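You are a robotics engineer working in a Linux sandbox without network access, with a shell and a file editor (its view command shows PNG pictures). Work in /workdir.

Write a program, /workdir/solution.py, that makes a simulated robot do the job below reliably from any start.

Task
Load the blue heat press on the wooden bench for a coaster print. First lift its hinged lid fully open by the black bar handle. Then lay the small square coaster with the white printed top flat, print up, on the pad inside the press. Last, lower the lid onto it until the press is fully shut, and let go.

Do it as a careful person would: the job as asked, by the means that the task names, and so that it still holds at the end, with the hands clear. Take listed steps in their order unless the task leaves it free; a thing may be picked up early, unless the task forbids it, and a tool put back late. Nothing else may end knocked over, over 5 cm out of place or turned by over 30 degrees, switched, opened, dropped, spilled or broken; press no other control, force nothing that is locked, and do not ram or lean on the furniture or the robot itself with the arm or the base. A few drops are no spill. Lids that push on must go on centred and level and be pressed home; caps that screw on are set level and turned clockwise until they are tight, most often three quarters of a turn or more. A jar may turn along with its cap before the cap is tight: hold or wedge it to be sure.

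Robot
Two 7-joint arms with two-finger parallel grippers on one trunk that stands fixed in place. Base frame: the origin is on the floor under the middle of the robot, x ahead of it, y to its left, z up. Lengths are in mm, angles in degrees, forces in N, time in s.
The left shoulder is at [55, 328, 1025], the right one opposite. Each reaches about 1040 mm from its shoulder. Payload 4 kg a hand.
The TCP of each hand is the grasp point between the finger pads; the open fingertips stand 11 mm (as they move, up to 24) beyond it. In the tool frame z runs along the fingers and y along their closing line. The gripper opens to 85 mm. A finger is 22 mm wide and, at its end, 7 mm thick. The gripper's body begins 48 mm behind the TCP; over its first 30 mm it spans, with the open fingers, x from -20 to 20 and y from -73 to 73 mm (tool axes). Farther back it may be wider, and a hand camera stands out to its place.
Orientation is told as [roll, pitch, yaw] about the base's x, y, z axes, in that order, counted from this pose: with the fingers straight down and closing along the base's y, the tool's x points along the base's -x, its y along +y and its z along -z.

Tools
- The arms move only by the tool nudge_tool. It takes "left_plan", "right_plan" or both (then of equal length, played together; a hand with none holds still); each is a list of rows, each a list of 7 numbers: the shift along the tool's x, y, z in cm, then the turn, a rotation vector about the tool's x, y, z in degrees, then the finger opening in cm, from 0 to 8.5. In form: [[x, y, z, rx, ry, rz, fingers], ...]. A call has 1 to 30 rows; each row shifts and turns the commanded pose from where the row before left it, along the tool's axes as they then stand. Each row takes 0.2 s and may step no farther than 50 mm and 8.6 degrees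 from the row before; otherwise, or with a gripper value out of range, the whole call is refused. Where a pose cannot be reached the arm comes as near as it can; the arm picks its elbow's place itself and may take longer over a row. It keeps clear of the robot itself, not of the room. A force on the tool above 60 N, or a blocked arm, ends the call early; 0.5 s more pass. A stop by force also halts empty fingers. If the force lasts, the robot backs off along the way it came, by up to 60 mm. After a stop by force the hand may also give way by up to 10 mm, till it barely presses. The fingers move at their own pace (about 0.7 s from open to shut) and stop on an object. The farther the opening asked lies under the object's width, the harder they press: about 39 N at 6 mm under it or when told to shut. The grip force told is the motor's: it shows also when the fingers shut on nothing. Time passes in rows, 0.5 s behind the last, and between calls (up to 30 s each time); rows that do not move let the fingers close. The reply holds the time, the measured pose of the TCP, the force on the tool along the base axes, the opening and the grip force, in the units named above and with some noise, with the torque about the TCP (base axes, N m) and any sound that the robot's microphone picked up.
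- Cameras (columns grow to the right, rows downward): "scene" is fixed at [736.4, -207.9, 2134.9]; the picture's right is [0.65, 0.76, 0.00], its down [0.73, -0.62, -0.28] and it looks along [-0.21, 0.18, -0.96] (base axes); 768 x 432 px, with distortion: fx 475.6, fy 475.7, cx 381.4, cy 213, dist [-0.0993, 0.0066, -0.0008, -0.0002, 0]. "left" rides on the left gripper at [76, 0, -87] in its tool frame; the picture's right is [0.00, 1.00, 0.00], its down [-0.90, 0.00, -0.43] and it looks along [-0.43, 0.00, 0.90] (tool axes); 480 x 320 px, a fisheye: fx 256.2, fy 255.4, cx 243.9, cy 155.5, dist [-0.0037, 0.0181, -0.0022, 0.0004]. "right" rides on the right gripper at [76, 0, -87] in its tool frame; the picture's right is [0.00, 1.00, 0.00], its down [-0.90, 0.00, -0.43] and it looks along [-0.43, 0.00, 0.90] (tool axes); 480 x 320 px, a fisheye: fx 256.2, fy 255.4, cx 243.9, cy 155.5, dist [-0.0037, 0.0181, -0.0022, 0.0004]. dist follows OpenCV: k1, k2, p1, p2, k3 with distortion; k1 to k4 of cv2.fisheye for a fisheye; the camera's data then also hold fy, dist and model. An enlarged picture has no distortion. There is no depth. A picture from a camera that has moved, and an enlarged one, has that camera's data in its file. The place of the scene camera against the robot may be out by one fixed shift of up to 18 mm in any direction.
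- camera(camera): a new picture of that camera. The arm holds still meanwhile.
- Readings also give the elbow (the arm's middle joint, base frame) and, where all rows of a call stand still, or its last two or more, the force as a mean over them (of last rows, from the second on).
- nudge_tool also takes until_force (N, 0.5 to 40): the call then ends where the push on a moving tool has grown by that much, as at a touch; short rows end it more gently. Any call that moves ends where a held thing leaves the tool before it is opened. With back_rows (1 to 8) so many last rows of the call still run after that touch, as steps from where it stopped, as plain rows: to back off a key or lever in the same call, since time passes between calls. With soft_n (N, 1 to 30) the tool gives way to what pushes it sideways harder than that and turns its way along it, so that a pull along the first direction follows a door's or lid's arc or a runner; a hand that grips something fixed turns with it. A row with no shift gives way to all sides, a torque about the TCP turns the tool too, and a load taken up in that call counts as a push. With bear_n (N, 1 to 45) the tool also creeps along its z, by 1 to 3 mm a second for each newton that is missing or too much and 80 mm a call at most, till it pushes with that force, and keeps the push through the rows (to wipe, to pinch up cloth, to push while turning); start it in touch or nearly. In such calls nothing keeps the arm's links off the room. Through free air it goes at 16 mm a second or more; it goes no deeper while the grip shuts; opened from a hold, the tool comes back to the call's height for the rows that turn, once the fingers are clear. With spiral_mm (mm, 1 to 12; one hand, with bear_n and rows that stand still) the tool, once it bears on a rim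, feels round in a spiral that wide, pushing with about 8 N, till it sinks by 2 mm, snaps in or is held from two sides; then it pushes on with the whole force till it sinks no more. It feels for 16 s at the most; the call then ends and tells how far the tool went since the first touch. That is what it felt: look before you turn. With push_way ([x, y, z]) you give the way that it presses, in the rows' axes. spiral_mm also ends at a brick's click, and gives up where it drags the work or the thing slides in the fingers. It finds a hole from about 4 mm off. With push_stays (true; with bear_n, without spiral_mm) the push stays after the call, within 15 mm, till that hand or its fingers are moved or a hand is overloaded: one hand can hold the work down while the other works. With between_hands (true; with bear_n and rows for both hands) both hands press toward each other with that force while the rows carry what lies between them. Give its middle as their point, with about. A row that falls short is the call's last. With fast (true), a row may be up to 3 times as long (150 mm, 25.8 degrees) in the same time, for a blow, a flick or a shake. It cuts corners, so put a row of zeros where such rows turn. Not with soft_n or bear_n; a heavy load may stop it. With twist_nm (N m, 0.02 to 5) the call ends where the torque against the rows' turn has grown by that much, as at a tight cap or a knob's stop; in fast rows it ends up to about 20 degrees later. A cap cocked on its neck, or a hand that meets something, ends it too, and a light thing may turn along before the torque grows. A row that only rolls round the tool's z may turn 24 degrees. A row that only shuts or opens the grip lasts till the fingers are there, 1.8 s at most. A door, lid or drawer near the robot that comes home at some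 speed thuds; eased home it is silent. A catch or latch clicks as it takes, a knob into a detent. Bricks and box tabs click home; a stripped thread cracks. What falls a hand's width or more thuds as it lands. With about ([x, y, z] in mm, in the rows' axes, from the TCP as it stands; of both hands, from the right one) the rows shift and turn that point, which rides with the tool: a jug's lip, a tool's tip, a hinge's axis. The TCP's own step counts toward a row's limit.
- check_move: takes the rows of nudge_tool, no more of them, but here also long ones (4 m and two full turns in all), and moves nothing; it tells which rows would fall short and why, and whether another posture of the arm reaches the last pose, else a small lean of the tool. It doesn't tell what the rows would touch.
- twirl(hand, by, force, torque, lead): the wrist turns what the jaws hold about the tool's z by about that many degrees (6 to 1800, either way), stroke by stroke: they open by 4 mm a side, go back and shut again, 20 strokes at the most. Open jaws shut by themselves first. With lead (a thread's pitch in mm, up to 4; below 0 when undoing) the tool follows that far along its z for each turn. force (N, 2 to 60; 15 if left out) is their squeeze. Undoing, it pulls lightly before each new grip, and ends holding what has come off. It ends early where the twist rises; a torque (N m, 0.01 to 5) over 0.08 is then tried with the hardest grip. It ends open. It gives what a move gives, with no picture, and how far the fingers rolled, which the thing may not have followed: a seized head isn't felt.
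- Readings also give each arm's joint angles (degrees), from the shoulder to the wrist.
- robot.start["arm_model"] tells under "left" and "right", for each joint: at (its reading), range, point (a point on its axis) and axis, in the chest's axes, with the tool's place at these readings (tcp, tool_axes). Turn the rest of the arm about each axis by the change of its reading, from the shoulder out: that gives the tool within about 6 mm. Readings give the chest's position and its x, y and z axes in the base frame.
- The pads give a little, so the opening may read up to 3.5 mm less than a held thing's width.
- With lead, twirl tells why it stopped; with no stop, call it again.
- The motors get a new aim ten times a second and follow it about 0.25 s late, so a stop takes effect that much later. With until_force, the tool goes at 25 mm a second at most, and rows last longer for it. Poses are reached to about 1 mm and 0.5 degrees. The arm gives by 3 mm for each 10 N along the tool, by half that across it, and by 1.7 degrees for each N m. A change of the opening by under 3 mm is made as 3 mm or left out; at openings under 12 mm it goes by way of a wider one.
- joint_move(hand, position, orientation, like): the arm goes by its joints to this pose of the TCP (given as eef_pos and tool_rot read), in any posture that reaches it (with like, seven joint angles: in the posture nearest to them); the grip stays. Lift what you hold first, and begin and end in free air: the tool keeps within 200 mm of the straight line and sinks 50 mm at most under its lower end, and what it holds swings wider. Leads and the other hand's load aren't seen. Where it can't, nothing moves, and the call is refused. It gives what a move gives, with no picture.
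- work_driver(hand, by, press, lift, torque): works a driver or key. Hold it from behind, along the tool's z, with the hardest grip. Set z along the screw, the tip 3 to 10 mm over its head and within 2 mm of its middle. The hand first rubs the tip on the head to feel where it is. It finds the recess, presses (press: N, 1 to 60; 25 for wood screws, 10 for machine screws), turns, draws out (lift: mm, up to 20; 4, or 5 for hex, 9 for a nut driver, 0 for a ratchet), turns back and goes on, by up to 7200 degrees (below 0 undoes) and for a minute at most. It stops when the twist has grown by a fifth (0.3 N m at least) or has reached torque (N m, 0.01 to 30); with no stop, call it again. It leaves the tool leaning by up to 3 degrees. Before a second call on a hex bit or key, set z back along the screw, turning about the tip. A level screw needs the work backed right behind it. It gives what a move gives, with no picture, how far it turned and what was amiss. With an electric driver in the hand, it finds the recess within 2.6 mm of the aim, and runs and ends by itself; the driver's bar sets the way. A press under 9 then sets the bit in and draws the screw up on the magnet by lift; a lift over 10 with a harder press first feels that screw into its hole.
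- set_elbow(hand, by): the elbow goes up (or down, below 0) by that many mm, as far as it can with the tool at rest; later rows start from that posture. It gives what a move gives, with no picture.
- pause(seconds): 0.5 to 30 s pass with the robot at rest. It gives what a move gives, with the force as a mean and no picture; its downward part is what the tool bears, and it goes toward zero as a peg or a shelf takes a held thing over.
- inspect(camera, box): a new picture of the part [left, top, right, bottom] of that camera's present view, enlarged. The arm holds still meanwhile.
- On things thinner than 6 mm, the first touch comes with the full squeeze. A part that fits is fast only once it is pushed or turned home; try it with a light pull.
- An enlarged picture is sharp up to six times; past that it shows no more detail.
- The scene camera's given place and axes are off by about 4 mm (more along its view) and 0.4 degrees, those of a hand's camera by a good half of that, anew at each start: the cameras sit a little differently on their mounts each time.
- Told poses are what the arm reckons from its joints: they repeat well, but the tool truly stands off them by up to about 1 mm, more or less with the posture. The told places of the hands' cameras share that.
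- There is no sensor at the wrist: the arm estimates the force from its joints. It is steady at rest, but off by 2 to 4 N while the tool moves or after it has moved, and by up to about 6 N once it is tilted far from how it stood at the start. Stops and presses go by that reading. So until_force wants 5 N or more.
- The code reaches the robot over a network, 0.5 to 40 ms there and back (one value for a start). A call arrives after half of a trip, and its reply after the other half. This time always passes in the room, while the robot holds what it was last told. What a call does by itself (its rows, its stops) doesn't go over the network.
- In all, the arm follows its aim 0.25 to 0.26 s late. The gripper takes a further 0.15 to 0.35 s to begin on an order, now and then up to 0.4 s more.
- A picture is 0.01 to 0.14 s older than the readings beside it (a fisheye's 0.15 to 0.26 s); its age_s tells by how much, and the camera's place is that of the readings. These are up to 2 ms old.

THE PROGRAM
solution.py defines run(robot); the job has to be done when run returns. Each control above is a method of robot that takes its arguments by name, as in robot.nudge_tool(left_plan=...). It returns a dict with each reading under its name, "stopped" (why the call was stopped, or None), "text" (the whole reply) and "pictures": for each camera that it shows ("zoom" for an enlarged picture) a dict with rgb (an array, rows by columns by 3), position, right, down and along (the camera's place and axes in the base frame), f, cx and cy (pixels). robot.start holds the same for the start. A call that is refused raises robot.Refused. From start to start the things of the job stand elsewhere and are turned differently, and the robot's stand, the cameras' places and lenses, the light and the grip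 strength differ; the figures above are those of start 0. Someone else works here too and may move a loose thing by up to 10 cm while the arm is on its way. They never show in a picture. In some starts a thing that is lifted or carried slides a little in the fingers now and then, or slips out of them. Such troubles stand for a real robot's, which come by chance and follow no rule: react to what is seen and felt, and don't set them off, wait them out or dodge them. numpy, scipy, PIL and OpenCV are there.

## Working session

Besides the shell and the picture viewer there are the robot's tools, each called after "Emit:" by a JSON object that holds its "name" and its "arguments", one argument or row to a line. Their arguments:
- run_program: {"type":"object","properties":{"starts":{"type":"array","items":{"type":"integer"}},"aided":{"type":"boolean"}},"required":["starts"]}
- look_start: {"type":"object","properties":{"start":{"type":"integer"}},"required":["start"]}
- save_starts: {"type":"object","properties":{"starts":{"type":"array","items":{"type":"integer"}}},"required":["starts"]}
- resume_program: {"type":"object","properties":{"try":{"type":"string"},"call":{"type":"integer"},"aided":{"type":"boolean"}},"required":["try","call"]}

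Start 0 reads:
t: 0.0
left_eef_pos: [373.0, 336.2, 1130.1]
left_tool_rot: [0.0, 0.0, 0.0]
left_force: [0.0, 0.0, 0.0]
left_moment: [0.0, 0.0, 0.0]
left_gripper_width: 85.2
left_grasp_force: 0.1
left_joint angles: [-106.6, -14.6, -83.3, 89.7, -14.5, 92.0, -157.0]
left_elbow: [80.8, 220.1, 1430.1]
right_eef_pos: [374.0, -335.3, 1129.1]
right_tool_rot: [0.0, -0.1, 0.1]
right_force: [0.0, 0.0, 0.0]
right_moment: [0.0, 0.0, 0.0]
right_gripper_width: 85.2
right_grasp_force: 0.0
right_joint angles: [-109.7, -22.0, -76.3, 89.9, -21.5, 95.1, -147.5]
right_elbow: [106.1, -173.0, 1412.9]
chest position: [0.1, -0.1, 1024.7]
chest axes: [[1.0, 0.0, 0.0], [0.0, 1.0, 0.0], [0.0, 0.0, 1.0]]
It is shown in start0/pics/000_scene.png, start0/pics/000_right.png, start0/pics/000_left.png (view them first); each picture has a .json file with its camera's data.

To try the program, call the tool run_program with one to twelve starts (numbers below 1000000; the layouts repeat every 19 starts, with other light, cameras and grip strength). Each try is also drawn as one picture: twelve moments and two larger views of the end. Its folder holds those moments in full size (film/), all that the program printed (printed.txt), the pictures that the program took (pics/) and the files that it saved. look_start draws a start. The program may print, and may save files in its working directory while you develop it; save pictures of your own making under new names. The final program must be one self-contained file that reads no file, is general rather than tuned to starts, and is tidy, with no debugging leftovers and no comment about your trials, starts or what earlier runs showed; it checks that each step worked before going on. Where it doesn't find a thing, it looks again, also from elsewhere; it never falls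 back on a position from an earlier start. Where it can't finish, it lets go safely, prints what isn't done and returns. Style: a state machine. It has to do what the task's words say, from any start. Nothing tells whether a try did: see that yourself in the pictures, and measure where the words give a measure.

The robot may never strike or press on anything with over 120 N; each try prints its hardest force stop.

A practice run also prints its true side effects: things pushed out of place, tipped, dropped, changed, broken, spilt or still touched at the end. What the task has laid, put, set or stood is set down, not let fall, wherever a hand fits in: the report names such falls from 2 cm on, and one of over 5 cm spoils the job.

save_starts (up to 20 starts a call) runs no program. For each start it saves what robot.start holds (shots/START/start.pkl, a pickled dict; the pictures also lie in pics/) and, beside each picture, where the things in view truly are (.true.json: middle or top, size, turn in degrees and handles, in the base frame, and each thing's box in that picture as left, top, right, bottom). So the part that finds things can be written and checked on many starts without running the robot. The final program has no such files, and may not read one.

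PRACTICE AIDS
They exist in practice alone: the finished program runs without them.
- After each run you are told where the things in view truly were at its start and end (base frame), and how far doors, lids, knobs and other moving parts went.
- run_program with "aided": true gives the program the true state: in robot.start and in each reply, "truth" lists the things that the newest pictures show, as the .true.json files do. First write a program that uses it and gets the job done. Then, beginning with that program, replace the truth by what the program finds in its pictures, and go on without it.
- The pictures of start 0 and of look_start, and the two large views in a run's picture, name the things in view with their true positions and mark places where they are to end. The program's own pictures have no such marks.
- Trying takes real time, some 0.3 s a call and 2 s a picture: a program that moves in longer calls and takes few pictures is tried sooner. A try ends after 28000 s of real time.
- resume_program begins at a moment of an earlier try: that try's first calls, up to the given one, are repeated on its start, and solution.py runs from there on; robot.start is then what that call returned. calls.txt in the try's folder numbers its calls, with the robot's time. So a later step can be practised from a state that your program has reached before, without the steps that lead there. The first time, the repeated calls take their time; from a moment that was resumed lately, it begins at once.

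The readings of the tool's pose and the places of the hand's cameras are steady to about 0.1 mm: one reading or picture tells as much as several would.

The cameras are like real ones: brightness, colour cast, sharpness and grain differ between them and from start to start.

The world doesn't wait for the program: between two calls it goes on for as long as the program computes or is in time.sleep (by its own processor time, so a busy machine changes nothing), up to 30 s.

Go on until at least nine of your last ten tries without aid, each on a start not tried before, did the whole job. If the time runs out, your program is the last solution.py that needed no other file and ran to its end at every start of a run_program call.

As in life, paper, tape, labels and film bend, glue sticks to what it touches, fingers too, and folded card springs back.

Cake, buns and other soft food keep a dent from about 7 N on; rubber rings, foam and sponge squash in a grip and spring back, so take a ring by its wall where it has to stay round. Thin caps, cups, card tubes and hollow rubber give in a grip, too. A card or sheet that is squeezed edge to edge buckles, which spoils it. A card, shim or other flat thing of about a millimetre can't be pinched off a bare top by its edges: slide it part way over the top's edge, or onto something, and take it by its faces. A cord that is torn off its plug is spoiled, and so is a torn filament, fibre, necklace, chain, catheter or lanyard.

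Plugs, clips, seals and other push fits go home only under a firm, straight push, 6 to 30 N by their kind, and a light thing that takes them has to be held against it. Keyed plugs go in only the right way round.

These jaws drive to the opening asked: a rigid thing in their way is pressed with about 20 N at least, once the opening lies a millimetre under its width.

```bash
cd /workdir; ls -laR . | head -50; cat start0/pics/*.json; nproc; python3 -V
```

```text
.:
total 16
drwxr-xr-x  4 agent agent 4096 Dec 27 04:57 .
drwxr-xr-x 22 root  root  4096 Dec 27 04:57 ..
drwxr-xr-x  2 agent agent 4096 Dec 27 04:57 pics
drwxr-xr-x  3 agent agent 4096 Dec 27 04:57 start0

./pics:
total 8
drwxr-xr-x 2 agent agent 4096 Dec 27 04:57 .
drwxr-xr-x 4 agent agent 4096 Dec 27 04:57 ..

./start0:
total 12
drwxr-xr-x 3 agent agent 4096 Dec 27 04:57 .
drwxr-xr-x 4 agent agent 4096 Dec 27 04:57 ..
drwxr-xr-x 2 agent agent 4096 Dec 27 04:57 pics

./start0/pics:
total 964
drwxr-xr-x 2 agent agent   4096 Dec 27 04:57 .
drwxr-xr-x 3 agent agent   4096 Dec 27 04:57 ..
-rw-r--r-- 1 agent agent    272 Jan  1  1970 000_left.json
-rw-r--r-- 1 agent agent 223232 Jan  1  1970 000_left.png
-rw-r--r-- 1 agent agent    270 Jan  1  1970 000_right.json
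-rw-r--r-- 1 agent agent 195778 Jan  1  1970 000_right.png
-rw-r--r-- 1 agent agent    275 Jan  1  1970 000_scene.json
-rw-r--r-- 1 agent agent 543168 Jan  1  1970 000_scene.png
{"position": [297.6, 336.1, 1216.6], "right": [0.0016, 1.0, -0.0018], "down": [0.9025, -0.0007, 0.4306], "along": [0.4306, -0.0023, -0.9025], "f": 256.2, "cx": 243.9, "cy": 155.5, "fy": 255.4, "dist": [-0.0037, 0.0181, -0.0022, 0.0004], "model": "fisheye", "age_s": 0.248}{"position": [297.9, -334.9, 1215.2], "right": [-0.0004, 1.0, -0.0009], "down": [0.902, 0.0008, 0.4318], "along": [0.4318, -0.0006, -0.902], "f": 256.2, "cx": 243.9, "cy": 155.5, "fy": 255.4, "dist": [-0.0037, 0.0181, -0.0022, 0.0004], "model": "fisheye", "age_s": 0.23}{"position": [736.4, -207.9, 2134.9], "right": [0.6504, 0.7596, 0.0], "down": [0.729, -0.6242, -0.2811], "along": [-0.2135, 0.1828, -0.9597], "f": 475.6, "cx": 381.4, "cy": 213.0, "fy": 475.7, "dist": [-0.0993, 0.0066, -0.0008, -0.0002, 0], "model": "radial", "age_s": 0.043}2
Python 3.13.15
```

View /workdir/start0/pics/000_scene.png

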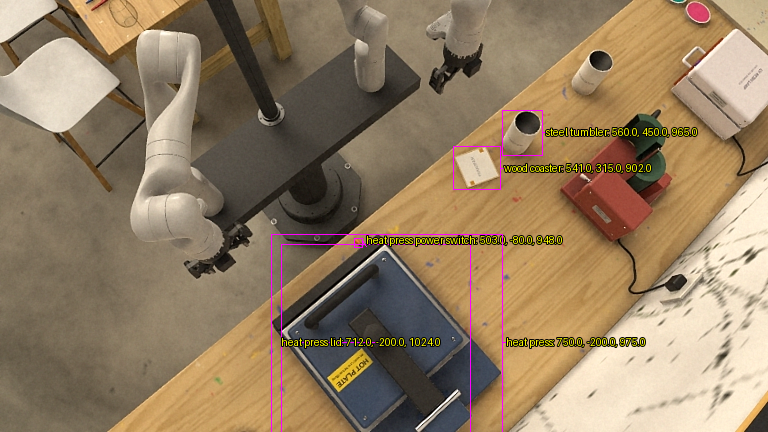

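View /workdir/start0/pics/000_right.png

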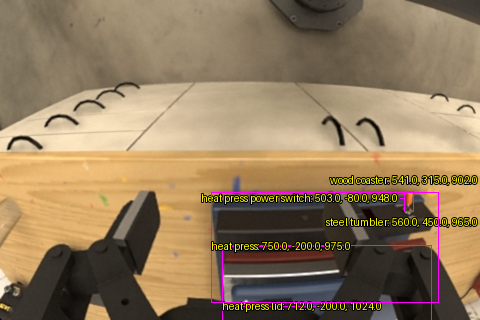

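View /workdir/start0/pics/000_left.png

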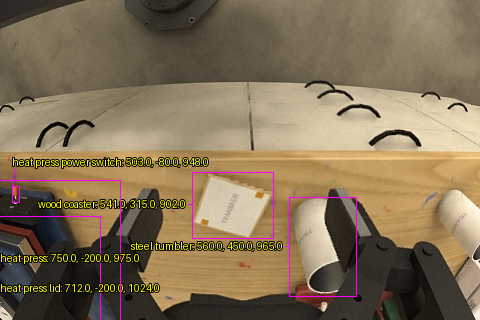

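Emit:
{"name": "save_starts", "arguments": {
  "starts": [0,1,2,3,4,5,6,7,8,9,10,11,12,13,14,15,16,17,18]
}}

```text
shots/0: start.pkl, pics/000_scene.true.json, pics/000_right.true.json, pics/000_left.true.json
shots/1: start.pkl, pics/000_scene.true.json, pics/000_right.true.json, pics/000_left.true.json
shots/2: start.pkl, pics/000_scene.true.json, pics/000_right.true.json, pics/000_left.true.json
shots/3: start.pkl, pics/000_scene.true.json, pics/000_right.true.json, pics/000_left.true.json
shots/4: start.pkl, pics/000_scene.true.json, pics/000_right.true.json, pics/000_left.true.json
shots/5: start.pkl, pics/000_scene.true.json, pics/000_right.true.json, pics/000_left.true.json
shots/6: start.pkl, pics/000_scene.true.json, pics/000_right.true.json, pics/000_left.true.json
shots/7: start.pkl, pics/000_scene.true.json, pics/000_right.true.json, pics/000_left.true.json
shots/8: start.pkl, pics/000_scene.true.json, pics/000_right.true.json, pics/000_left.true.json
shots/9: start.pkl, pics/000_scene.true.json, pics/000_right.true.json, pics/000_left.true.json
shots/10: start.pkl, pics/000_scene.true.json, pics/000_right.true.json, pics/000_left.true.json
shots/11: start.pkl, pics/000_scene.true.json, pics/000_right.true.json, pics/000_left.true.json
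shots/12: start.pkl, pics/000_scene.true.json, pics/000_right.true.json, pics/000_left.true.json
shots/13: start.pkl, pics/000_scene.true.json, pics/000_right.true.json, pics/000_left.true.json
shots/14: start.pkl, pics/000_scene.true.json, pics/000_right.true.json, pics/000_left.true.json
shots/15: start.pkl, pics/000_scene.true.json, pics/000_right.true.json, pics/000_left.true.json
shots/16: start.pkl, pics/000_scene.true.json, pics/000_right.true.json, pics/000_left.true.json
shots/17: start.pkl, pics/000_scene.true.json, pics/000_right.true.json, pics/000_left.true.json
shots/18: start.pkl, pics/000_scene.true.json, pics/000_right.true.json, pics/000_left.true.json
```

```bash
cd /workdir; ls -R shots/0; cat shots/0/pics/*.true.json; python3 -c "
import pickle
d=pickle.load(open('shots/0/start.pkl','rb'))
for k,v in d.items():
    if k=='pictures':
        for c,p in v.items(): print(c,{a:(b.shape if a=='rgb' else b) for a,b in p.items()})
    else: print(k,v)
"
```

```text
shots/0:
pics
start.pkl

shots/0/pics:
000_left.json
000_left.png
000_left.true.json
000_right.json
000_right.png
000_right.true.json
000_scene.json
000_scene.png
000_scene.true.json
{"time_s": 0.0, "things": [{"name": "heat press lid", "centre": [712.0, -200.0, 1024.0], "handles": [[600.0, -200.0, 1115.0]], "moves": "turns", "axis": [0.0, 1.0, 0.0], "pivot": [920.0, -200.0, 1050.0], "now": -0.0, "shut_open": [0.0, 60.0], "box": [-49, 216, 100, 366]}, {"name": "wood coaster", "centre": [541.0, 315.0, 902.0], "size": [100.0, 100.0, 5.0], "yaw": 160.0, "tilt": 0, "foot_top_z": [900.0, 905.0], "box": [192, 172, 273, 238]}, {"name": "steel tumbler", "centre": [560.0, 450.0, 965.0], "size": [72.0, 72.0, 130.0], "yaw": 0.0, "tilt": 0, "foot_top_z": [900.0, 1030.0], "box": [289, 197, 356, 296]}, {"name":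 "heat press power switch", "centre": [503.0, -80.0, 948.0], "handles": [[498.0, -80.0, 946.0]], "moves": "turns", "axis": [0.0, 1.0, 0.0], "pivot": [520.0, -80.0, 954.0], "now": -20.0, "shut_open": [-20.0, 20.0], "box": [12, 186, 19, 202]}, {"name": "heat press", "centre": [750.0, -200.0, 975.0], "size": [360.0, 460.0, 150.0], "yaw": -90.0, "tilt": 0, "foot_top_z": [900.0, 1050.0], "box": [-52, 180, 120, 331]}]}{"time_s": 0.0, "things": [{"name": "heat press lid", "centre": [712.0, -200.0, 1024.0], "handles": [[600.0, -200.0, 1115.0]], "moves": "turns", "axis": [0.0, 1.0, 0.0], "pivot": [920.0, -200.0, 1050.0], "now": -0.0, "shut_open": [0.0, 60.0], "box": [222, 245, 431, 368]}, {"name": "wood coaster", "centre": [541.0, 315.0, 902.0], "size": [100.0, 100.0, 5.0], "yaw": 160.0, "tilt": 0, "foot_top_z": [900.0, 905.0], "box": [489, 166, 525, 214]}, {"name": "steel tumbler", "centre": [560.0, 450.0, 965.0], "size": [72.0, 72.0, 130.0], "yaw": 0.0, "tilt": 0, "foot_top_z": [900.0, 1030.0], "box": [518, 180, 540, 222]}, {"name": "heat press power switch", "centre": [503.0, -80.0, 948.0], "handles": [[498.0, -80.0, 946.0]], "moves": "turns", "axis": [0.0, 1.0, 0.0], "pivot": [520.0, -80.0, 954.0], "now": -20.0, "shut_open": [-20.0, 20.0], "box": [404, 191, 413, 211]}, {"name": "heat press", "centre": [750.0, -200.0, 975.0], "size": [360.0, 460.0, 150.0], "yaw": -90.0, "tilt": 0, "foot_top_z": [900.0, 1050.0], "box": [211, 192, 438, 302]}]}{"time_s": 0.0, "things": [{"name": "heat press lid", "centre": [712.0, -200.0, 1024.0], "handles": [[600.0, -200.0, 1115.0]], "moves": "turns", "axis": [0.0, 1.0, 0.0], "pivot": [920.0, -200.0, 1050.0], "now": -0.0, "shut_open": [0.0, 60.0], "box": [281, 244, 470, 435]}, {"name": "wood coaster", "centre": [541.0, 315.0, 902.0], "size": [100.0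, 100.0, 5.0], "yaw": 160.0, "tilt": 0, "foot_top_z": [900.0, 905.0], "box": [453, 146, 500, 189]}, {"name": "steel tumbler", "centre": [560.0, 450.0, 965.0], "size": [72.0, 72.0, 130.0], "yaw": 0.0, "tilt": 0, "foot_top_z": [900.0, 1030.0], "box": [502, 110, 542, 155]}, {"name": "heat press power switch", "centre": [503.0, -80.0, 948.0], "handles": [[498.0, -80.0, 946.0]], "moves": "turns", "axis": [0.0, 1.0, 0.0], "pivot": [520.0, -80.0, 954.0], "now": -20.0, "shut_open": [-20.0, 20.0], "box": [354, 238, 362, 247]}, {"name": "heat press", "centre": [750.0, -200.0, 975.0], "size": [360.0, 460.0, 150.0], "yaw": -90.0, "tilt": 0, "foot_top_z": [900.0, 1050.0], "box": [271, 234, 502, 451]}]}stopped None
text t: 0.0
left_eef_pos: [373.0, 336.2, 1130.1]
left_tool_rot: [0.0, 0.0, 0.0]
left_force: [0.0, 0.0, 0.0]
left_moment: [0.0, 0.0, 0.0]
left_gripper_width: 85.2
left_grasp_force: 0.1
left_joint angles: [-106.6, -14.6, -83.3, 89.7, -14.5, 92.0, -157.0]
left_elbow: [80.8, 220.1, 1430.1]
right_eef_pos: [374.0, -335.3, 1129.1]
right_tool_rot: [0.0, -0.1, 0.1]
right_force: [0.0, 0.0, 0.0]
right_moment: [0.0, 0.0, 0.0]
right_gripper_width: 85.2
right_grasp_force: 0.0
right_joint angles: [-109.7, -22.0, -76.3, 89.9, -21.5, 95.1, -147.5]
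right_elbow: [106.1, -173.0, 1412.9]
chest position: [0.1, -0.1, 1024.7]
chest axes: [[1.0, 0.0, 0.0], [0.0, 1.0, 0.0], [0.0, 0.0, 1.0]]
t 0.0
left_eef_pos [373.0, 336.2, 1130.1]
left_tool_rot [0.0, 0.0, 0.0]
left_force [0.0, 0.0, 0.0]
left_moment [0.0, 0.0, 0.0]
left_gripper_width 85.2
left_grasp_force 0.1
left_joint angles [-106.6, -14.6, -83.3, 89.7, -14.5, 92.0, -157.0]
left_elbow [80.8, 220.1, 1430.1]
right_eef_pos [374.0, -335.3, 1129.1]
right_tool_rot [0.0, -0.1, 0.1]
right_force [0.0, 0.0, 0.0]
right_moment [0.0, 0.0, 0.0]
right_gripper_width 85.2
right_grasp_force 0.0
right_joint angles [-109.7, -22.0, -76.3, 89.9, -21.5, 95.1, -147.5]
right_elbow [106.1, -173.0, 1412.9]
chest position [0.1, -0.1, 1024.7]
chest axes [[1.0, 0.0, 0.0], [0.0, 1.0, 0.0], [0.0, 0.0, 1.0]]
scene {'position': array([ 736.4, -207.9, 2134.9]), 'right': array([0.6504, 0.7596, 0.    ]), 'down': array([ 0.729 , -0.6242, -0.2811]), 'along': array([-0.2135,  0.1828, -0.9597]), 'f': 475.6, 'cx': 381.4, 'cy': 213.0, 'fy': 475.7, 'dist': array([-0.0993,  0.0066, -0.0008, -0.0002,  0.    ]), 'model': 'radial', 'age_s': 0.043, 'rgb': (432, 768, 3)}
right {'position': array([ 297.9, -334.9, 1215.2]), 'right': array([-4.e-04,  1.e+00, -9.e-04]), 'down': array([9.020e-01, 8.000e-04, 4.318e-01]), 'along': array([ 4.318e-01, -6.000e-04, -9.020e-01]), 'f': 256.2, 'cx': 243.9, 'cy': 155.5, 'fy': 255.4, 'dist': array([-0.0037,  0.0181, -0.0022,  0.0004]), 'model': 'fisheye', 'age_s': 0.23, 'rgb': (320, 480, 3)}
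left {'position': array([ 297.6,  336.1, 1216.6]), 'right': array([ 0.0016,  1.    , -0.0018]), 'down': array([ 9.025e-01, -7.000e-04,  4.306e-01]), 'along': array([ 0.4306, -0.0023, -0.9025]), 'f': 256.2, 'cx': 243.9, 'cy': 155.5, 'fy': 255.4, 'dist': array([-0.0037,  0.0181, -0.0022,  0.0004]), 'model': 'fisheye', 'age_s': 0.248, 'rgb': (320, 480, 3)}
arm_model {'left': {'at': [-106.58, -14.57, -83.31, 89.71, -14.5, 91.97, -156.98], 'range': [[-175.0, 175.0], [-126.0, 126.0], [-175.0, 175.0], [2.0, 145.0], [-175.0, 175.0], [-117.0, 117.0], [-175.0, 175.0]], 'point': [[60.0, 330.0, -128.4], [54.8, 328.5, 0.0], [63.8, 275.9, 203.6], [81.4, 219.5, 405.6], [275.6, 295.2, 411.2], [373.2, 336.4, 414.8], [373.2, 336.1, 247.3]], 'axis': [[0.0, 0.0, -1.0], [-0.9584, -0.2853, 0.0], [0.0718, -0.2411, 0.9678], [-0.3859, 0.8881, 0.2498], [0.9201, 0.3902, 0.0341], [-0.3904, 0.9206, -0.0004], [-0.0001, -0.0005, -1.0]], 'slides': [False, False, False, False, False, False, False], 'tcp': [373.2, 336.1, 105.3], 'tool_axes': [[-1.0, 0.0006, 0.0001], [0.0006, 1.0, -0.0005], [-0.0001, -0.0005, -1.0]]}, 'right': {'at': [-109.72, -22.03, -76.32, 89.91, -21.51, 95.12, -147.52], 'range': [[-175.0, 175.0], [-126.0, 126.0], [-175.0, 175.0], [2.0, 145.0], [-175.0, 175.0], [-117.0, 117.0], [-175.0, 175.0]], 'point': [[60.0, -330.0, -128.4], [54.9, -328.2, 0.0], [75.6, -251.8, 195.0], [105.5, -172.6, 387.7], [284.2, -278.9, 404.2], [373.3, -335.3, 413.7], [373.6, -335.1, 246.3]], 'axis': [[0.0, 0.0, 1.0], [0.9414, -0.3374, 0.0], [-0.1265, -0.353, -0.927], [0.5266, 0.7681, -0.3644], [-0.8408, 0.5337, -0.0901], [0.5358, 0.8443, 0.0008], [-0.0011, -0.0002, 1.0]], 'slides': [False, False, False, False, False, False, False], 'tcp': [373.8, -335.1, 104.2], 'tool_axes': [[-1.0, -0.0014, -0.0011], [-0.0014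, 1.0, 0.0002], [0.0011, 0.0002, -1.0]]}}
```

```bash
cd /workdir; python3 -c "
import pickle,json,glob
import numpy as np
from PIL import Image
ims=[]
for s in range(19):
    d=pickle.load(open(f'shots/{s}/start.pkl','rb'))
    th={}
    for f in glob.glob(f'shots/{s}/pics/*.true.json'):
        for t in json.load(open(f))['things']: th[t['name']]=t
    print('==',s,d['left_eef_pos'],d['right_eef_pos'],d['chest position'],d['pictures']['scene']['position'],d['pictures']['scene']['along'],d['pictures']['scene']['f'])
    for n,t in th.items():
        t.pop('box'); print('   ',n,{k:v for k,v in t.items() if k not in('name','moves','tilt')})
    ims.append(d['pictures']['scene']['rgb'])
ims.append(ims[0]*0)
for j in range(0,20,4):
    a=ims[j:j+4]
    Image.fromarray(np.vstack([np.hstack(a[:2]),np.hstack(a[2:])])).save(f'/tmp/m{j//4}.png')
"
```

```text
== 0 [373.0, 336.2, 1130.1] [374.0, -335.3, 1129.1] [0.1, -0.1, 1024.7] [ 736.4 -207.9 2134.9] [-0.2135  0.1828 -0.9597] 475.6
    heat press lid {'centre': [712.0, -200.0, 1024.0], 'handles': [[600.0, -200.0, 1115.0]], 'axis': [0.0, 1.0, 0.0], 'pivot': [920.0, -200.0, 1050.0], 'now': -0.0, 'shut_open': [0.0, 60.0]}
    wood coaster {'centre': [541.0, 315.0, 902.0], 'size': [100.0, 100.0, 5.0], 'yaw': 160.0, 'foot_top_z': [900.0, 905.0]}
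    steel tumbler {'centre': [560.0, 450.0, 965.0], 'size': [72.0, 72.0, 130.0], 'yaw': 0.0, 'foot_top_z': [900.0, 1030.0]}
    heat press power switch {'centre': [503.0, -80.0, 948.0], 'handles': [[498.0, -80.0, 946.0]], 'axis': [0.0, 1.0, 0.0], 'pivot': [520.0, -80.0, 954.0], 'now': -20.0, 'shut_open': [-20.0, 20.0]}
    heat press {'centre': [750.0, -200.0, 975.0], 'size': [360.0, 460.0, 150.0], 'yaw': -90.0, 'foot_top_z': [900.0, 1050.0]}
== 1 [373.5, 335.3, 1129.4] [373.7, -335.4, 1129.5] [0.0, -0.3, 1024.7] [ 651.1   27.8 2154.2] [-0.0858 -0.1012 -0.9912] 505.1
    heat press lid {'centre': [662.0, -200.0, 1024.0], 'handles': [[550.0, -200.0, 1115.0]], 'axis': [0.0, 1.0, 0.0], 'pivot': [870.0, -200.0, 1050.0], 'now': -0.0, 'shut_open': [0.0, 60.0]}
    wood coaster {'centre': [634.0, 240.0, 902.0], 'size': [100.0, 100.0, 5.0], 'yaw': -172.0, 'foot_top_z': [900.0, 905.0]}
    steel tumbler {'centre': [510.0, 450.0, 965.0], 'size': [72.0, 72.0, 130.0], 'yaw': 0.0, 'foot_top_z': [900.0, 1030.0]}
    heat press power switch {'centre': [453.0, -80.0, 948.0], 'handles': [[448.0, -80.0, 946.0]], 'axis': [0.0, 1.0, 0.0], 'pivot': [470.0, -80.0, 954.0], 'now': -20.0, 'shut_open': [-20.0, 20.0]}
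    heat press {'centre': [700.0, -200.0, 975.0], 'size': [360.0, 460.0, 150.0], 'yaw': -90.0, 'foot_top_z': [900.0, 1050.0]}
    tumbler press power switch {'centre': [713.0, 495.0, 959.0], 'handles': [[708.0, 495.0, 957.0]], 'axis': [0.0, 1.0, 0.0], 'pivot': [730.0, 495.0, 965.0], 'now': -20.0, 'shut_open': [-20.0, 20.0]}
== 2 [373.2, 336.2, 1129.5] [373.9, -335.3, 1129.3] [-0.0, -0.0, 1024.9] [ 632.  -154.9 2197.5] [-0.116   0.0811 -0.9899] 446.9
    heat press lid {'centre': [662.0, -250.0, 1024.0], 'handles': [[550.0, -250.0, 1115.0]], 'axis': [0.0, 1.0, 0.0], 'pivot': [870.0, -250.0, 1050.0], 'now': -0.0, 'shut_open': [0.0, 60.0]}
    wood coaster {'centre': [637.0, 282.0, 902.0], 'size': [100.0, 100.0, 5.0], 'yaw': 22.0, 'foot_top_z': [900.0, 905.0]}
    steel tumbler {'centre': [510.0, 700.0, 965.0], 'size': [72.0, 72.0, 130.0], 'yaw': 0.0, 'foot_top_z': [900.0, 1030.0]}
    heat press power switch {'centre': [453.0, -130.0, 948.0], 'handles': [[448.0, -130.0, 946.0]], 'axis': [0.0, 1.0, 0.0], 'pivot': [470.0, -130.0, 954.0], 'now': -20.0, 'shut_open': [-20.0, 20.0]}
    heat press {'centre': [700.0, -250.0, 975.0], 'size': [360.0, 460.0, 150.0], 'yaw': -90.0, 'foot_top_z': [900.0, 1050.0]}
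    tumbler press power switch {'centre': [713.0, 445.0, 959.0], 'handles': [[708.0, 445.0, 957.0]], 'axis': [0.0, 1.0, 0.0], 'pivot': [730.0, 445.0, 965.0], 'now': -20.0, 'shut_open': [-20.0, 20.0]}
== 3 [373.5, 335.7, 1129.3] [373.9, -335.0, 1129.4] [0.0, 0.1, 1025.1] [ 670.2  -16.5 2127.4] [-0.1073 -0.1427 -0.9839] 545.8
    heat press lid {'centre': [662.0, -250.0, 1024.0], 'handles': [[550.0, -250.0, 1115.0]], 'axis': [0.0, 1.0, 0.0], 'pivot': [870.0, -250.0, 1050.0], 'now': -0.0, 'shut_open': [0.0, 60.0]}
    wood coaster {'centre': [595.0, 55.0, 902.0], 'size': [100.0, 100.0, 5.0], 'yaw': -95.0, 'foot_top_z': [900.0, 905.0]}
    steel tumbler {'centre': [510.0, 700.0, 965.0], 'size': [72.0, 72.0, 130.0], 'yaw': 0.0, 'foot_top_z': [900.0, 1030.0]}
    heat press power switch {'centre': [453.0, -130.0, 948.0], 'handles': [[448.0, -130.0, 946.0]], 'axis': [0.0, 1.0, 0.0], 'pivot': [470.0, -130.0, 954.0], 'now': -20.0, 'shut_open': [-20.0, 20.0]}
    heat press {'centre': [700.0, -250.0, 975.0], 'size': [360.0, 460.0, 150.0], 'yaw': -90.0, 'foot_top_z': [900.0, 1050.0]}
    tumbler press power switch {'centre': [713.0, 445.0, 959.0], 'handles': [[708.0, 445.0, 957.0]], 'axis': [0.0, 1.0, 0.0], 'pivot': [730.0, 445.0, 965.0], 'now': -20.0, 'shut_open': [-20.0, 20.0]}
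== 4 [373.6, 334.6, 1129.2] [374.0, -335.5, 1129.5] [-0.1, -0.0, 1024.8] [ 657.7  284.6 2064.6] [-0.17   -0.4433 -0.8801] 509.5
    heat press lid {'centre': [612.0, -250.0, 1024.0], 'handles': [[500.0, -250.0, 1115.0]], 'axis': [0.0, 1.0, 0.0], 'pivot': [820.0, -250.0, 1050.0], 'now': -0.0, 'shut_open': [0.0, 60.0]}
    wood coaster {'centre': [487.0, 34.0, 902.0], 'size': [100.0, 100.0, 5.0], 'yaw': 81.0, 'foot_top_z': [900.0, 905.0]}
    steel tumbler {'centre': [460.0, 700.0, 965.0], 'size': [72.0, 72.0, 130.0], 'yaw': 0.0, 'foot_top_z': [900.0, 1030.0]}
    heat press power switch {'centre': [403.0, -130.0, 948.0], 'handles': [[398.0, -130.0, 946.0]], 'axis': [0.0, 1.0, 0.0], 'pivot': [420.0, -130.0, 954.0], 'now': -20.0, 'shut_open': [-20.0, 20.0]}
    heat press {'centre': [650.0, -250.0, 975.0], 'size': [360.0, 460.0, 150.0], 'yaw': -90.0, 'foot_top_z': [900.0, 1050.0]}
    tumbler press power switch {'centre': [663.0, 445.0, 959.0], 'handles': [[658.0, 445.0, 957.0]], 'axis': [0.0, 1.0, 0.0], 'pivot': [680.0, 445.0, 965.0], 'now': -20.0, 'shut_open': [-20.0, 20.0]}
    tumbler press {'centre': [740.0, 532.0, 975.0], 'size': [284.0, 200.0, 150.0], 'yaw': -90.0, 'foot_top_z': [900.0, 1050.0]}
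== 5 [373.0, 335.4, 1129.1] [373.7, -335.2, 1129.2] [-0.2, 0.1, 1024.9] [ 477.7  -96.9 2148.6] [ 0.0185  0.0383 -0.9991] 486.5
    heat press lid {'centre': [612.0, -200.0, 1024.0], 'handles': [[500.0, -200.0, 1115.0]], 'axis': [0.0, 1.0, 0.0], 'pivot': [820.0, -200.0, 1050.0], 'now': -0.0, 'shut_open': [0.0, 60.0]}
    wood coaster {'centre': [452.0, 250.0, 902.0], 'size': [100.0, 100.0, 5.0], 'yaw': -65.0, 'foot_top_z': [900.0, 905.0]}
    steel tumbler {'centre': [460.0, 450.0, 965.0], 'size': [72.0, 72.0, 130.0], 'yaw': 0.0, 'foot_top_z': [900.0, 1030.0]}
    heat press power switch {'centre': [403.0, -80.0, 948.0], 'handles': [[398.0, -80.0, 946.0]], 'axis': [0.0, 1.0, 0.0], 'pivot': [420.0, -80.0, 954.0], 'now': -20.0, 'shut_open': [-20.0, 20.0]}
    heat press {'centre': [650.0, -200.0, 975.0], 'size': [360.0, 460.0, 150.0], 'yaw': -90.0, 'foot_top_z': [900.0, 1050.0]}
    tumbler press power switch {'centre': [663.0, 495.0, 959.0], 'handles': [[658.0, 495.0, 957.0]], 'axis': [0.0, 1.0, 0.0], 'pivot': [680.0, 495.0, 965.0], 'now': -20.0, 'shut_open': [-20.0, 20.0]}
== 6 [373.7, 335.8, 1129.6] [373.4, -335.1, 1129.3] [-0.1, -0.0, 1024.7] [ 808.2   43.1 2106.9] [-0.3331 -0.1255 -0.9345] 545.8
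    heat press lid {'centre': [712.0, -200.0, 1024.0], 'handles': [[600.0, -200.0, 1115.0]], 'axis': [0.0, 1.0, 0.0], 'pivot': [920.0, -200.0, 1050.0], 'now': -0.0, 'shut_open': [0.0, 60.0]}
    wood coaster {'centre': [507.0, 88.0, 902.0], 'size': [100.0, 100.0, 5.0], 'yaw': 155.0, 'foot_top_z': [900.0, 905.0]}
    steel tumbler {'centre': [560.0, 450.0, 965.0], 'size': [72.0, 72.0, 130.0], 'yaw': 0.0, 'foot_top_z': [900.0, 1030.0]}
    heat press power switch {'centre': [503.0, -80.0, 948.0], 'handles': [[498.0, -80.0, 946.0]], 'axis': [0.0, 1.0, 0.0], 'pivot': [520.0, -80.0, 954.0], 'now': -20.0, 'shut_open': [-20.0, 20.0]}
    heat press {'centre': [750.0, -200.0, 975.0], 'size': [360.0, 460.0, 150.0], 'yaw': -90.0, 'foot_top_z': [900.0, 1050.0]}
== 7 [373.8, 335.7, 1129.5] [373.5, -335.2, 1129.6] [0.1, 0.0, 1024.8] [ 434.5  -68.1 2117.8] [ 0.1983 -0.0498 -0.9789] 468.9
    heat press lid {'centre': [662.0, -200.0, 1024.0], 'handles': [[550.0, -200.0, 1115.0]], 'axis': [0.0, 1.0, 0.0], 'pivot': [870.0, -200.0, 1050.0], 'now': -0.0, 'shut_open': [0.0, 60.0]}
    wood coaster {'centre': [598.0, 71.0, 902.0], 'size': [100.0, 100.0, 5.0], 'yaw': -61.0, 'foot_top_z': [900.0, 905.0]}
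    steel tumbler {'centre': [510.0, 450.0, 965.0], 'size': [72.0, 72.0, 130.0], 'yaw': 0.0, 'foot_top_z': [900.0, 1030.0]}
    heat press power switch {'centre': [453.0, -80.0, 948.0], 'handles': [[448.0, -80.0, 946.0]], 'axis': [0.0, 1.0, 0.0], 'pivot': [470.0, -80.0, 954.0], 'now': -20.0, 'shut_open': [-20.0, 20.0]}
    heat press {'centre': [700.0, -200.0, 975.0], 'size': [360.0, 460.0, 150.0], 'yaw': -90.0, 'foot_top_z': [900.0, 1050.0]}
    tumbler press power switch {'centre': [713.0, 495.0, 959.0], 'handles': [[708.0, 495.0, 957.0]], 'axis': [0.0, 1.0, 0.0], 'pivot': [730.0, 495.0, 965.0], 'now': -20.0, 'shut_open': [-20.0, 20.0]}
== 8 [373.5, 335.8, 1129.4] [374.0, -335.1, 1129.4] [0.1, 0.0, 1025.0] [ 428.4    6.2 2174.5] [ 0.1702 -0.0039 -0.9854] 499.9
    heat press lid {'centre': [662.0, -200.0, 1024.0], 'handles': [[550.0, -200.0, 1115.0]], 'axis': [0.0, 1.0, 0.0], 'pivot': [870.0, -200.0, 1050.0], 'now': -0.0, 'shut_open': [0.0, 60.0]}
    wood coaster {'centre': [574.0, 291.0, 902.0], 'size': [100.0, 100.0, 5.0], 'yaw': -20.0, 'foot_top_z': [900.0, 905.0]}
    steel tumbler {'centre': [510.0, 450.0, 965.0], 'size': [72.0, 72.0, 130.0], 'yaw': 0.0, 'foot_top_z': [900.0, 1030.0]}
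    heat press power switch {'centre': [453.0, -80.0, 948.0], 'handles': [[448.0, -80.0, 946.0]], 'axis': [0.0, 1.0, 0.0], 'pivot': [470.0, -80.0, 954.0], 'now': -20.0, 'shut_open': [-20.0, 20.0]}
    heat press {'centre': [700.0, -200.0, 975.0], 'size': [360.0, 460.0, 150.0], 'yaw': -90.0, 'foot_top_z': [900.0, 1050.0]}
    tumbler press power switch {'centre': [713.0, 495.0, 959.0], 'handles': [[708.0, 495.0, 957.0]], 'axis': [0.0, 1.0, 0.0], 'pivot': [730.0, 495.0, 965.0], 'now': -20.0, 'shut_open': [-20.0, 20.0]}
== 9 [373.3, 335.5, 1129.4] [373.5, -335.6, 1129.3] [-0.0, 0.1, 1024.8] [ 621.6   58.8 2135.5] [-0.0948 -0.1675 -0.9813] 545.8
    heat press lid {'centre': [662.0, -200.0, 1024.0], 'handles': [[550.0, -200.0, 1115.0]], 'axis': [0.0, 1.0, 0.0], 'pivot': [870.0, -200.0, 1050.0], 'now': -0.0, 'shut_open': [0.0, 60.0]}
    wood coaster {'centre': [465.0, 94.0, 902.0], 'size': [100.0, 100.0, 5.0], 'yaw': 15.0, 'foot_top_z': [900.0, 905.0]}
    steel tumbler {'centre': [510.0, 450.0, 965.0], 'size': [72.0, 72.0, 130.0], 'yaw': 0.0, 'foot_top_z': [900.0, 1030.0]}
    heat press power switch {'centre': [453.0, -80.0, 948.0], 'handles': [[448.0, -80.0, 946.0]], 'axis': [0.0, 1.0, 0.0], 'pivot': [470.0, -80.0, 954.0], 'now': -20.0, 'shut_open': [-20.0, 20.0]}
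    heat press {'centre': [700.0, -200.0, 975.0], 'size': [360.0, 460.0, 150.0], 'yaw': -90.0, 'foot_top_z': [900.0, 1050.0]}
    tumbler press power switch {'centre': [713.0, 495.0, 959.0], 'handles': [[708.0, 495.0, 957.0]], 'axis': [0.0, 1.0, 0.0], 'pivot': [730.0, 495.0, 965.0], 'now': -20.0, 'shut_open': [-20.0, 20.0]}
== 10 [373.4, 335.8, 1129.5] [373.4, -335.5, 1129.3] [-0.0, 0.1, 1024.7] [ 550.  -167.5 2191.8] [ 0.086   0.1519 -0.9847] 527.0
    heat press lid {'centre': [712.0, -200.0, 1024.0], 'handles': [[600.0, -200.0, 1115.0]], 'axis': [0.0, 1.0, 0.0], 'pivot': [920.0, -200.0, 1050.0], 'now': -0.0, 'shut_open': [0.0, 60.0]}
    wood coaster {'centre': [684.0, 334.0, 902.0], 'size': [100.0, 100.0, 5.0], 'yaw': 154.0, 'foot_top_z': [900.0, 905.0]}
    steel tumbler {'centre': [560.0, 450.0, 965.0], 'size': [72.0, 72.0, 130.0], 'yaw': 0.0, 'foot_top_z': [900.0, 1030.0]}
    heat press power switch {'centre': [503.0, -80.0, 948.0], 'handles': [[498.0, -80.0, 946.0]], 'axis': [0.0, 1.0, 0.0], 'pivot': [520.0, -80.0, 954.0], 'now': -20.0, 'shut_open': [-20.0, 20.0]}
    heat press {'centre': [750.0, -200.0, 975.0], 'size': [360.0, 460.0, 150.0], 'yaw': -90.0, 'foot_top_z': [900.0, 1050.0]}
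== 11 [373.3, 335.4, 1129.3] [373.8, -335.3, 1129.3] [-0.2, 0.1, 1024.8] [ 241.7  125.5 2142.8] [ 0.4652 -0.0888 -0.8807] 490.3
    heat press lid {'centre': [712.0, -150.0, 1024.0], 'handles': [[600.0, -150.0, 1115.0]], 'axis': [0.0, 1.0, 0.0], 'pivot': [920.0, -150.0, 1050.0], 'now': -0.0, 'shut_open': [0.0, 60.0]}
    wood coaster {'centre': [574.0, 382.0, 902.0], 'size': [100.0, 100.0, 5.0], 'yaw': 105.0, 'foot_top_z': [900.0, 905.0]}
    steel tumbler {'centre': [560.0, 500.0, 965.0], 'size': [72.0, 72.0, 130.0], 'yaw': 0.0, 'foot_top_z': [900.0, 1030.0]}
    heat press power switch {'centre': [503.0, -30.0, 948.0], 'handles': [[498.0, -30.0, 946.0]], 'axis': [0.0, 1.0, 0.0], 'pivot': [520.0, -30.0, 954.0], 'now': -20.0, 'shut_open': [-20.0, 20.0]}
== 12 [373.7, 334.7, 1129.0] [374.1, -334.9, 1129.8] [0.1, -0.0, 1024.8] [ 748.2  -57.4 2137.9] [-0.2324  0.0292 -0.9722] 545.8
    heat press lid {'centre': [662.0, -200.0, 1024.0], 'handles': [[550.0, -200.0, 1115.0]], 'axis': [0.0, 1.0, 0.0], 'pivot': [870.0, -200.0, 1050.0], 'now': -0.0, 'shut_open': [0.0, 60.0]}
    wood coaster {'centre': [614.0, 243.0, 902.0], 'size': [100.0, 100.0, 5.0], 'yaw': -109.0, 'foot_top_z': [900.0, 905.0]}
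    steel tumbler {'centre': [510.0, 450.0, 965.0], 'size': [72.0, 72.0, 130.0], 'yaw': 0.0, 'foot_top_z': [900.0, 1030.0]}
    heat press power switch {'centre': [453.0, -80.0, 948.0], 'handles': [[448.0, -80.0, 946.0]], 'axis': [0.0, 1.0, 0.0], 'pivot': [470.0, -80.0, 954.0], 'now': -20.0, 'shut_open': [-20.0, 20.0]}
    heat press {'centre': [700.0, -200.0, 975.0], 'size': [360.0, 460.0, 150.0], 'yaw': -90.0, 'foot_top_z': [900.0, 1050.0]}
    tumbler press power switch {'centre': [713.0, 495.0, 959.0], 'handles': [[708.0, 495.0, 957.0]], 'axis': [0.0, 1.0, 0.0], 'pivot': [730.0, 495.0, 965.0], 'now': -20.0, 'shut_open': [-20.0, 20.0]}
== 13 [373.9, 335.5, 1129.9] [373.4, -335.7, 1129.4] [0.1, -0.1, 1024.8] [ 504.1 -265.6 2084.3] [ 0.0091  0.2947 -0.9555] 545.8
    heat press lid {'centre': [612.0, -150.0, 1024.0], 'handles': [[500.0, -150.0, 1115.0]], 'axis': [0.0, 1.0, 0.0], 'pivot': [820.0, -150.0, 1050.0], 'now': -0.0, 'shut_open': [0.0, 60.0]}
    wood coaster {'centre': [422.0, 198.0, 902.0], 'size': [100.0, 100.0, 5.0], 'yaw': -31.0, 'foot_top_z': [900.0, 905.0]}
    steel tumbler {'centre': [460.0, 500.0, 965.0], 'size': [72.0, 72.0, 130.0], 'yaw': 0.0, 'foot_top_z': [900.0, 1030.0]}
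    heat press power switch {'centre': [403.0, -30.0, 948.0], 'handles': [[398.0, -30.0, 946.0]], 'axis': [0.0, 1.0, 0.0], 'pivot': [420.0, -30.0, 954.0], 'now': -20.0, 'shut_open': [-20.0, 20.0]}
    heat press {'centre': [650.0, -150.0, 975.0], 'size': [360.0, 460.0, 150.0], 'yaw': -90.0, 'foot_top_z': [900.0, 1050.0]}Traceback (most recent call last):
  File "<string>", line 13, in <module>
    t.pop('box'); print('   ',n,{k:v for k,v in t.items() if k not in('name','moves','tilt')})
    ~~~~~^^^^^^^
KeyError: 'box'
```

View /tmp/m0.png

```text
The path /tmp/m0.png does not exist. Please provide a valid path.
```

```bash
cd /workdir; python3 -c "
import pickle,json,glob
import numpy as np
from PIL import Image
ims=[]
for s in range(19):
    d=pickle.load(open(f'shots/{s}/start.pkl','rb'))
    th={}
    for f in glob.glob(f'shots/{s}/pics/*.true.json'):
        for t in json.load(open(f))['things']: th[t['name']]=t
    if s>=13:
      print('==',s,d['pictures']['scene']['position'],d['pictures']['scene']['along'],d['pictures']['scene']['f'])
      for n,t in th.items():
        t.pop('box',0); print('   ',n,{k:v for k,v in t.items() if k not in('name','moves','tilt','axis','shut_open','foot_top_z')})
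    ims.append(d['pictures']['scene']['rgb'])
ims.append(ims[0]*0)
for j in range(0,20,4):
    a=ims[j:j+4]
    Image.fromarray(np.vstack([np.hstack(a[:2]),np.hstack(a[2:])])).save(f'/tmp/m{j//4}.png')
"
```

```text
== 13 [ 504.1 -265.6 2084.3] [ 0.0091  0.2947 -0.9555] 545.8
    heat press lid {'centre': [612.0, -150.0, 1024.0], 'handles': [[500.0, -150.0, 1115.0]], 'pivot': [820.0, -150.0, 1050.0], 'now': -0.0}
    wood coaster {'centre': [422.0, 198.0, 902.0], 'size': [100.0, 100.0, 5.0], 'yaw': -31.0}
    steel tumbler {'centre': [460.0, 500.0, 965.0], 'size': [72.0, 72.0, 130.0], 'yaw': 0.0}
    heat press power switch {'centre': [403.0, -30.0, 948.0], 'handles': [[398.0, -30.0, 946.0]], 'pivot': [420.0, -30.0, 954.0], 'now': -20.0}
    heat press {'centre': [650.0, -150.0, 975.0], 'size': [360.0, 460.0, 150.0], 'yaw': -90.0}
    tumbler press power switch {'centre': [663.0, 545.0, 959.0], 'handles': [[658.0, 545.0, 957.0]], 'pivot': [680.0, 545.0, 965.0], 'now': -20.0}
== 14 [ 283.5  233.  2174.9] [ 0.3342 -0.2668 -0.904 ] 455.0
    heat press lid {'centre': [662.0, -150.0, 1024.0], 'handles': [[550.0, -150.0, 1115.0]], 'pivot': [870.0, -150.0, 1050.0], 'now': -0.0}
    wood coaster {'centre': [620.0, 376.0, 902.0], 'size': [100.0, 100.0, 5.0], 'yaw': -44.0}
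    steel tumbler {'centre': [510.0, 500.0, 965.0], 'size': [72.0, 72.0, 130.0], 'yaw': 0.0}
    heat press power switch {'centre': [453.0, -30.0, 948.0], 'handles': [[448.0, -30.0, 946.0]], 'pivot': [470.0, -30.0, 954.0], 'now': -20.0}
    heat press {'centre': [700.0, -150.0, 975.0], 'size': [360.0, 460.0, 150.0], 'yaw': -90.0}
    tumbler press power switch {'centre': [713.0, 545.0, 959.0], 'handles': [[708.0, 545.0, 957.0]], 'pivot': [730.0, 545.0, 965.0], 'now': -20.0}
== 15 [ 757.6 -194.  2117.9] [-0.2205  0.1262 -0.9672] 464.0
    heat press lid {'centre': [712.0, -250.0, 1024.0], 'handles': [[600.0, -250.0, 1115.0]], 'pivot': [920.0, -250.0, 1050.0], 'now': -0.0}
    wood coaster {'centre': [506.0, 228.0, 902.0], 'size': [100.0, 100.0, 5.0], 'yaw': 24.0}
    steel tumbler {'centre': [560.0, 700.0, 965.0], 'size': [72.0, 72.0, 130.0], 'yaw': 0.0}
    heat press power switch {'centre': [503.0, -130.0, 948.0], 'handles': [[498.0, -130.0, 946.0]], 'pivot': [520.0, -130.0, 954.0], 'now': -20.0}
    heat press {'centre': [750.0, -250.0, 975.0], 'size': [360.0, 460.0, 150.0], 'yaw': -90.0}
    tumbler press power switch {'centre': [763.0, 445.0, 959.0], 'handles': [[758.0, 445.0, 957.0]], 'pivot': [780.0, 445.0, 965.0], 'now': -20.0}
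== 16 [ 684.4  -46.2 2149.7] [-0.0952 -0.12   -0.9882] 458.5
    heat press lid {'centre': [712.0, -250.0, 1024.0], 'handles': [[600.0, -250.0, 1115.0]], 'pivot': [920.0, -250.0, 1050.0], 'now': -0.0}
    wood coaster {'centre': [611.0, 240.0, 902.0], 'size': [100.0, 100.0, 5.0], 'yaw': 0.0}
    steel tumbler {'centre': [560.0, 700.0, 965.0], 'size': [72.0, 72.0, 130.0], 'yaw': 0.0}
    heat press power switch {'centre': [503.0, -130.0, 948.0], 'handles': [[498.0, -130.0, 946.0]], 'pivot': [520.0, -130.0, 954.0], 'now': -20.0}
    heat press {'centre': [750.0, -250.0, 975.0], 'size': [360.0, 460.0, 150.0], 'yaw': -90.0}
    tumbler press power switch {'centre': [763.0, 445.0, 959.0], 'handles': [[758.0, 445.0, 957.0]], 'pivot': [780.0, 445.0, 965.0], 'now': -20.0}
== 17 [ 381.8  -45.  2169.9] [ 0.2076 -0.0037 -0.9782] 449.4
    heat press lid {'centre': [612.0, -200.0, 1024.0], 'handles': [[500.0, -200.0, 1115.0]], 'pivot': [820.0, -200.0, 1050.0], 'now': -0.0}
    wood coaster {'centre': [397.0, 302.0, 902.0], 'size': [100.0, 100.0, 5.0], 'yaw': 12.0}
    steel tumbler {'centre': [460.0, 450.0, 965.0], 'size': [72.0, 72.0, 130.0], 'yaw': 0.0}
    heat press power switch {'centre': [403.0, -80.0, 948.0], 'handles': [[398.0, -80.0, 946.0]], 'pivot': [420.0, -80.0, 954.0], 'now': -20.0}
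    heat press {'centre': [650.0, -200.0, 975.0], 'size': [360.0, 460.0, 150.0], 'yaw': -90.0}
    tumbler press power switch {'centre': [663.0, 495.0, 959.0], 'handles': [[658.0, 495.0, 957.0]], 'pivot': [680.0, 495.0, 965.0], 'now': -20.0}
== 18 [ 444.  -284.5 2118.7] [ 0.1594  0.2619 -0.9518] 545.8
    heat press lid {'centre': [712.0, -200.0, 1024.0], 'handles': [[600.0, -200.0, 1115.0]], 'pivot': [920.0, -200.0, 1050.0], 'now': -0.0}
    wood coaster {'centre': [502.0, 297.0, 902.0], 'size': [100.0, 100.0, 5.0], 'yaw': 168.0}
    steel tumbler {'centre': [560.0, 450.0, 965.0], 'size': [72.0, 72.0, 130.0], 'yaw': 0.0}
    heat press power switch {'centre': [503.0, -80.0, 948.0], 'handles': [[498.0, -80.0, 946.0]], 'pivot': [520.0, -80.0, 954.0], 'now': -20.0}
    heat press {'centre': [750.0, -200.0, 975.0], 'size': [360.0, 460.0, 150.0], 'yaw': -90.0}
```

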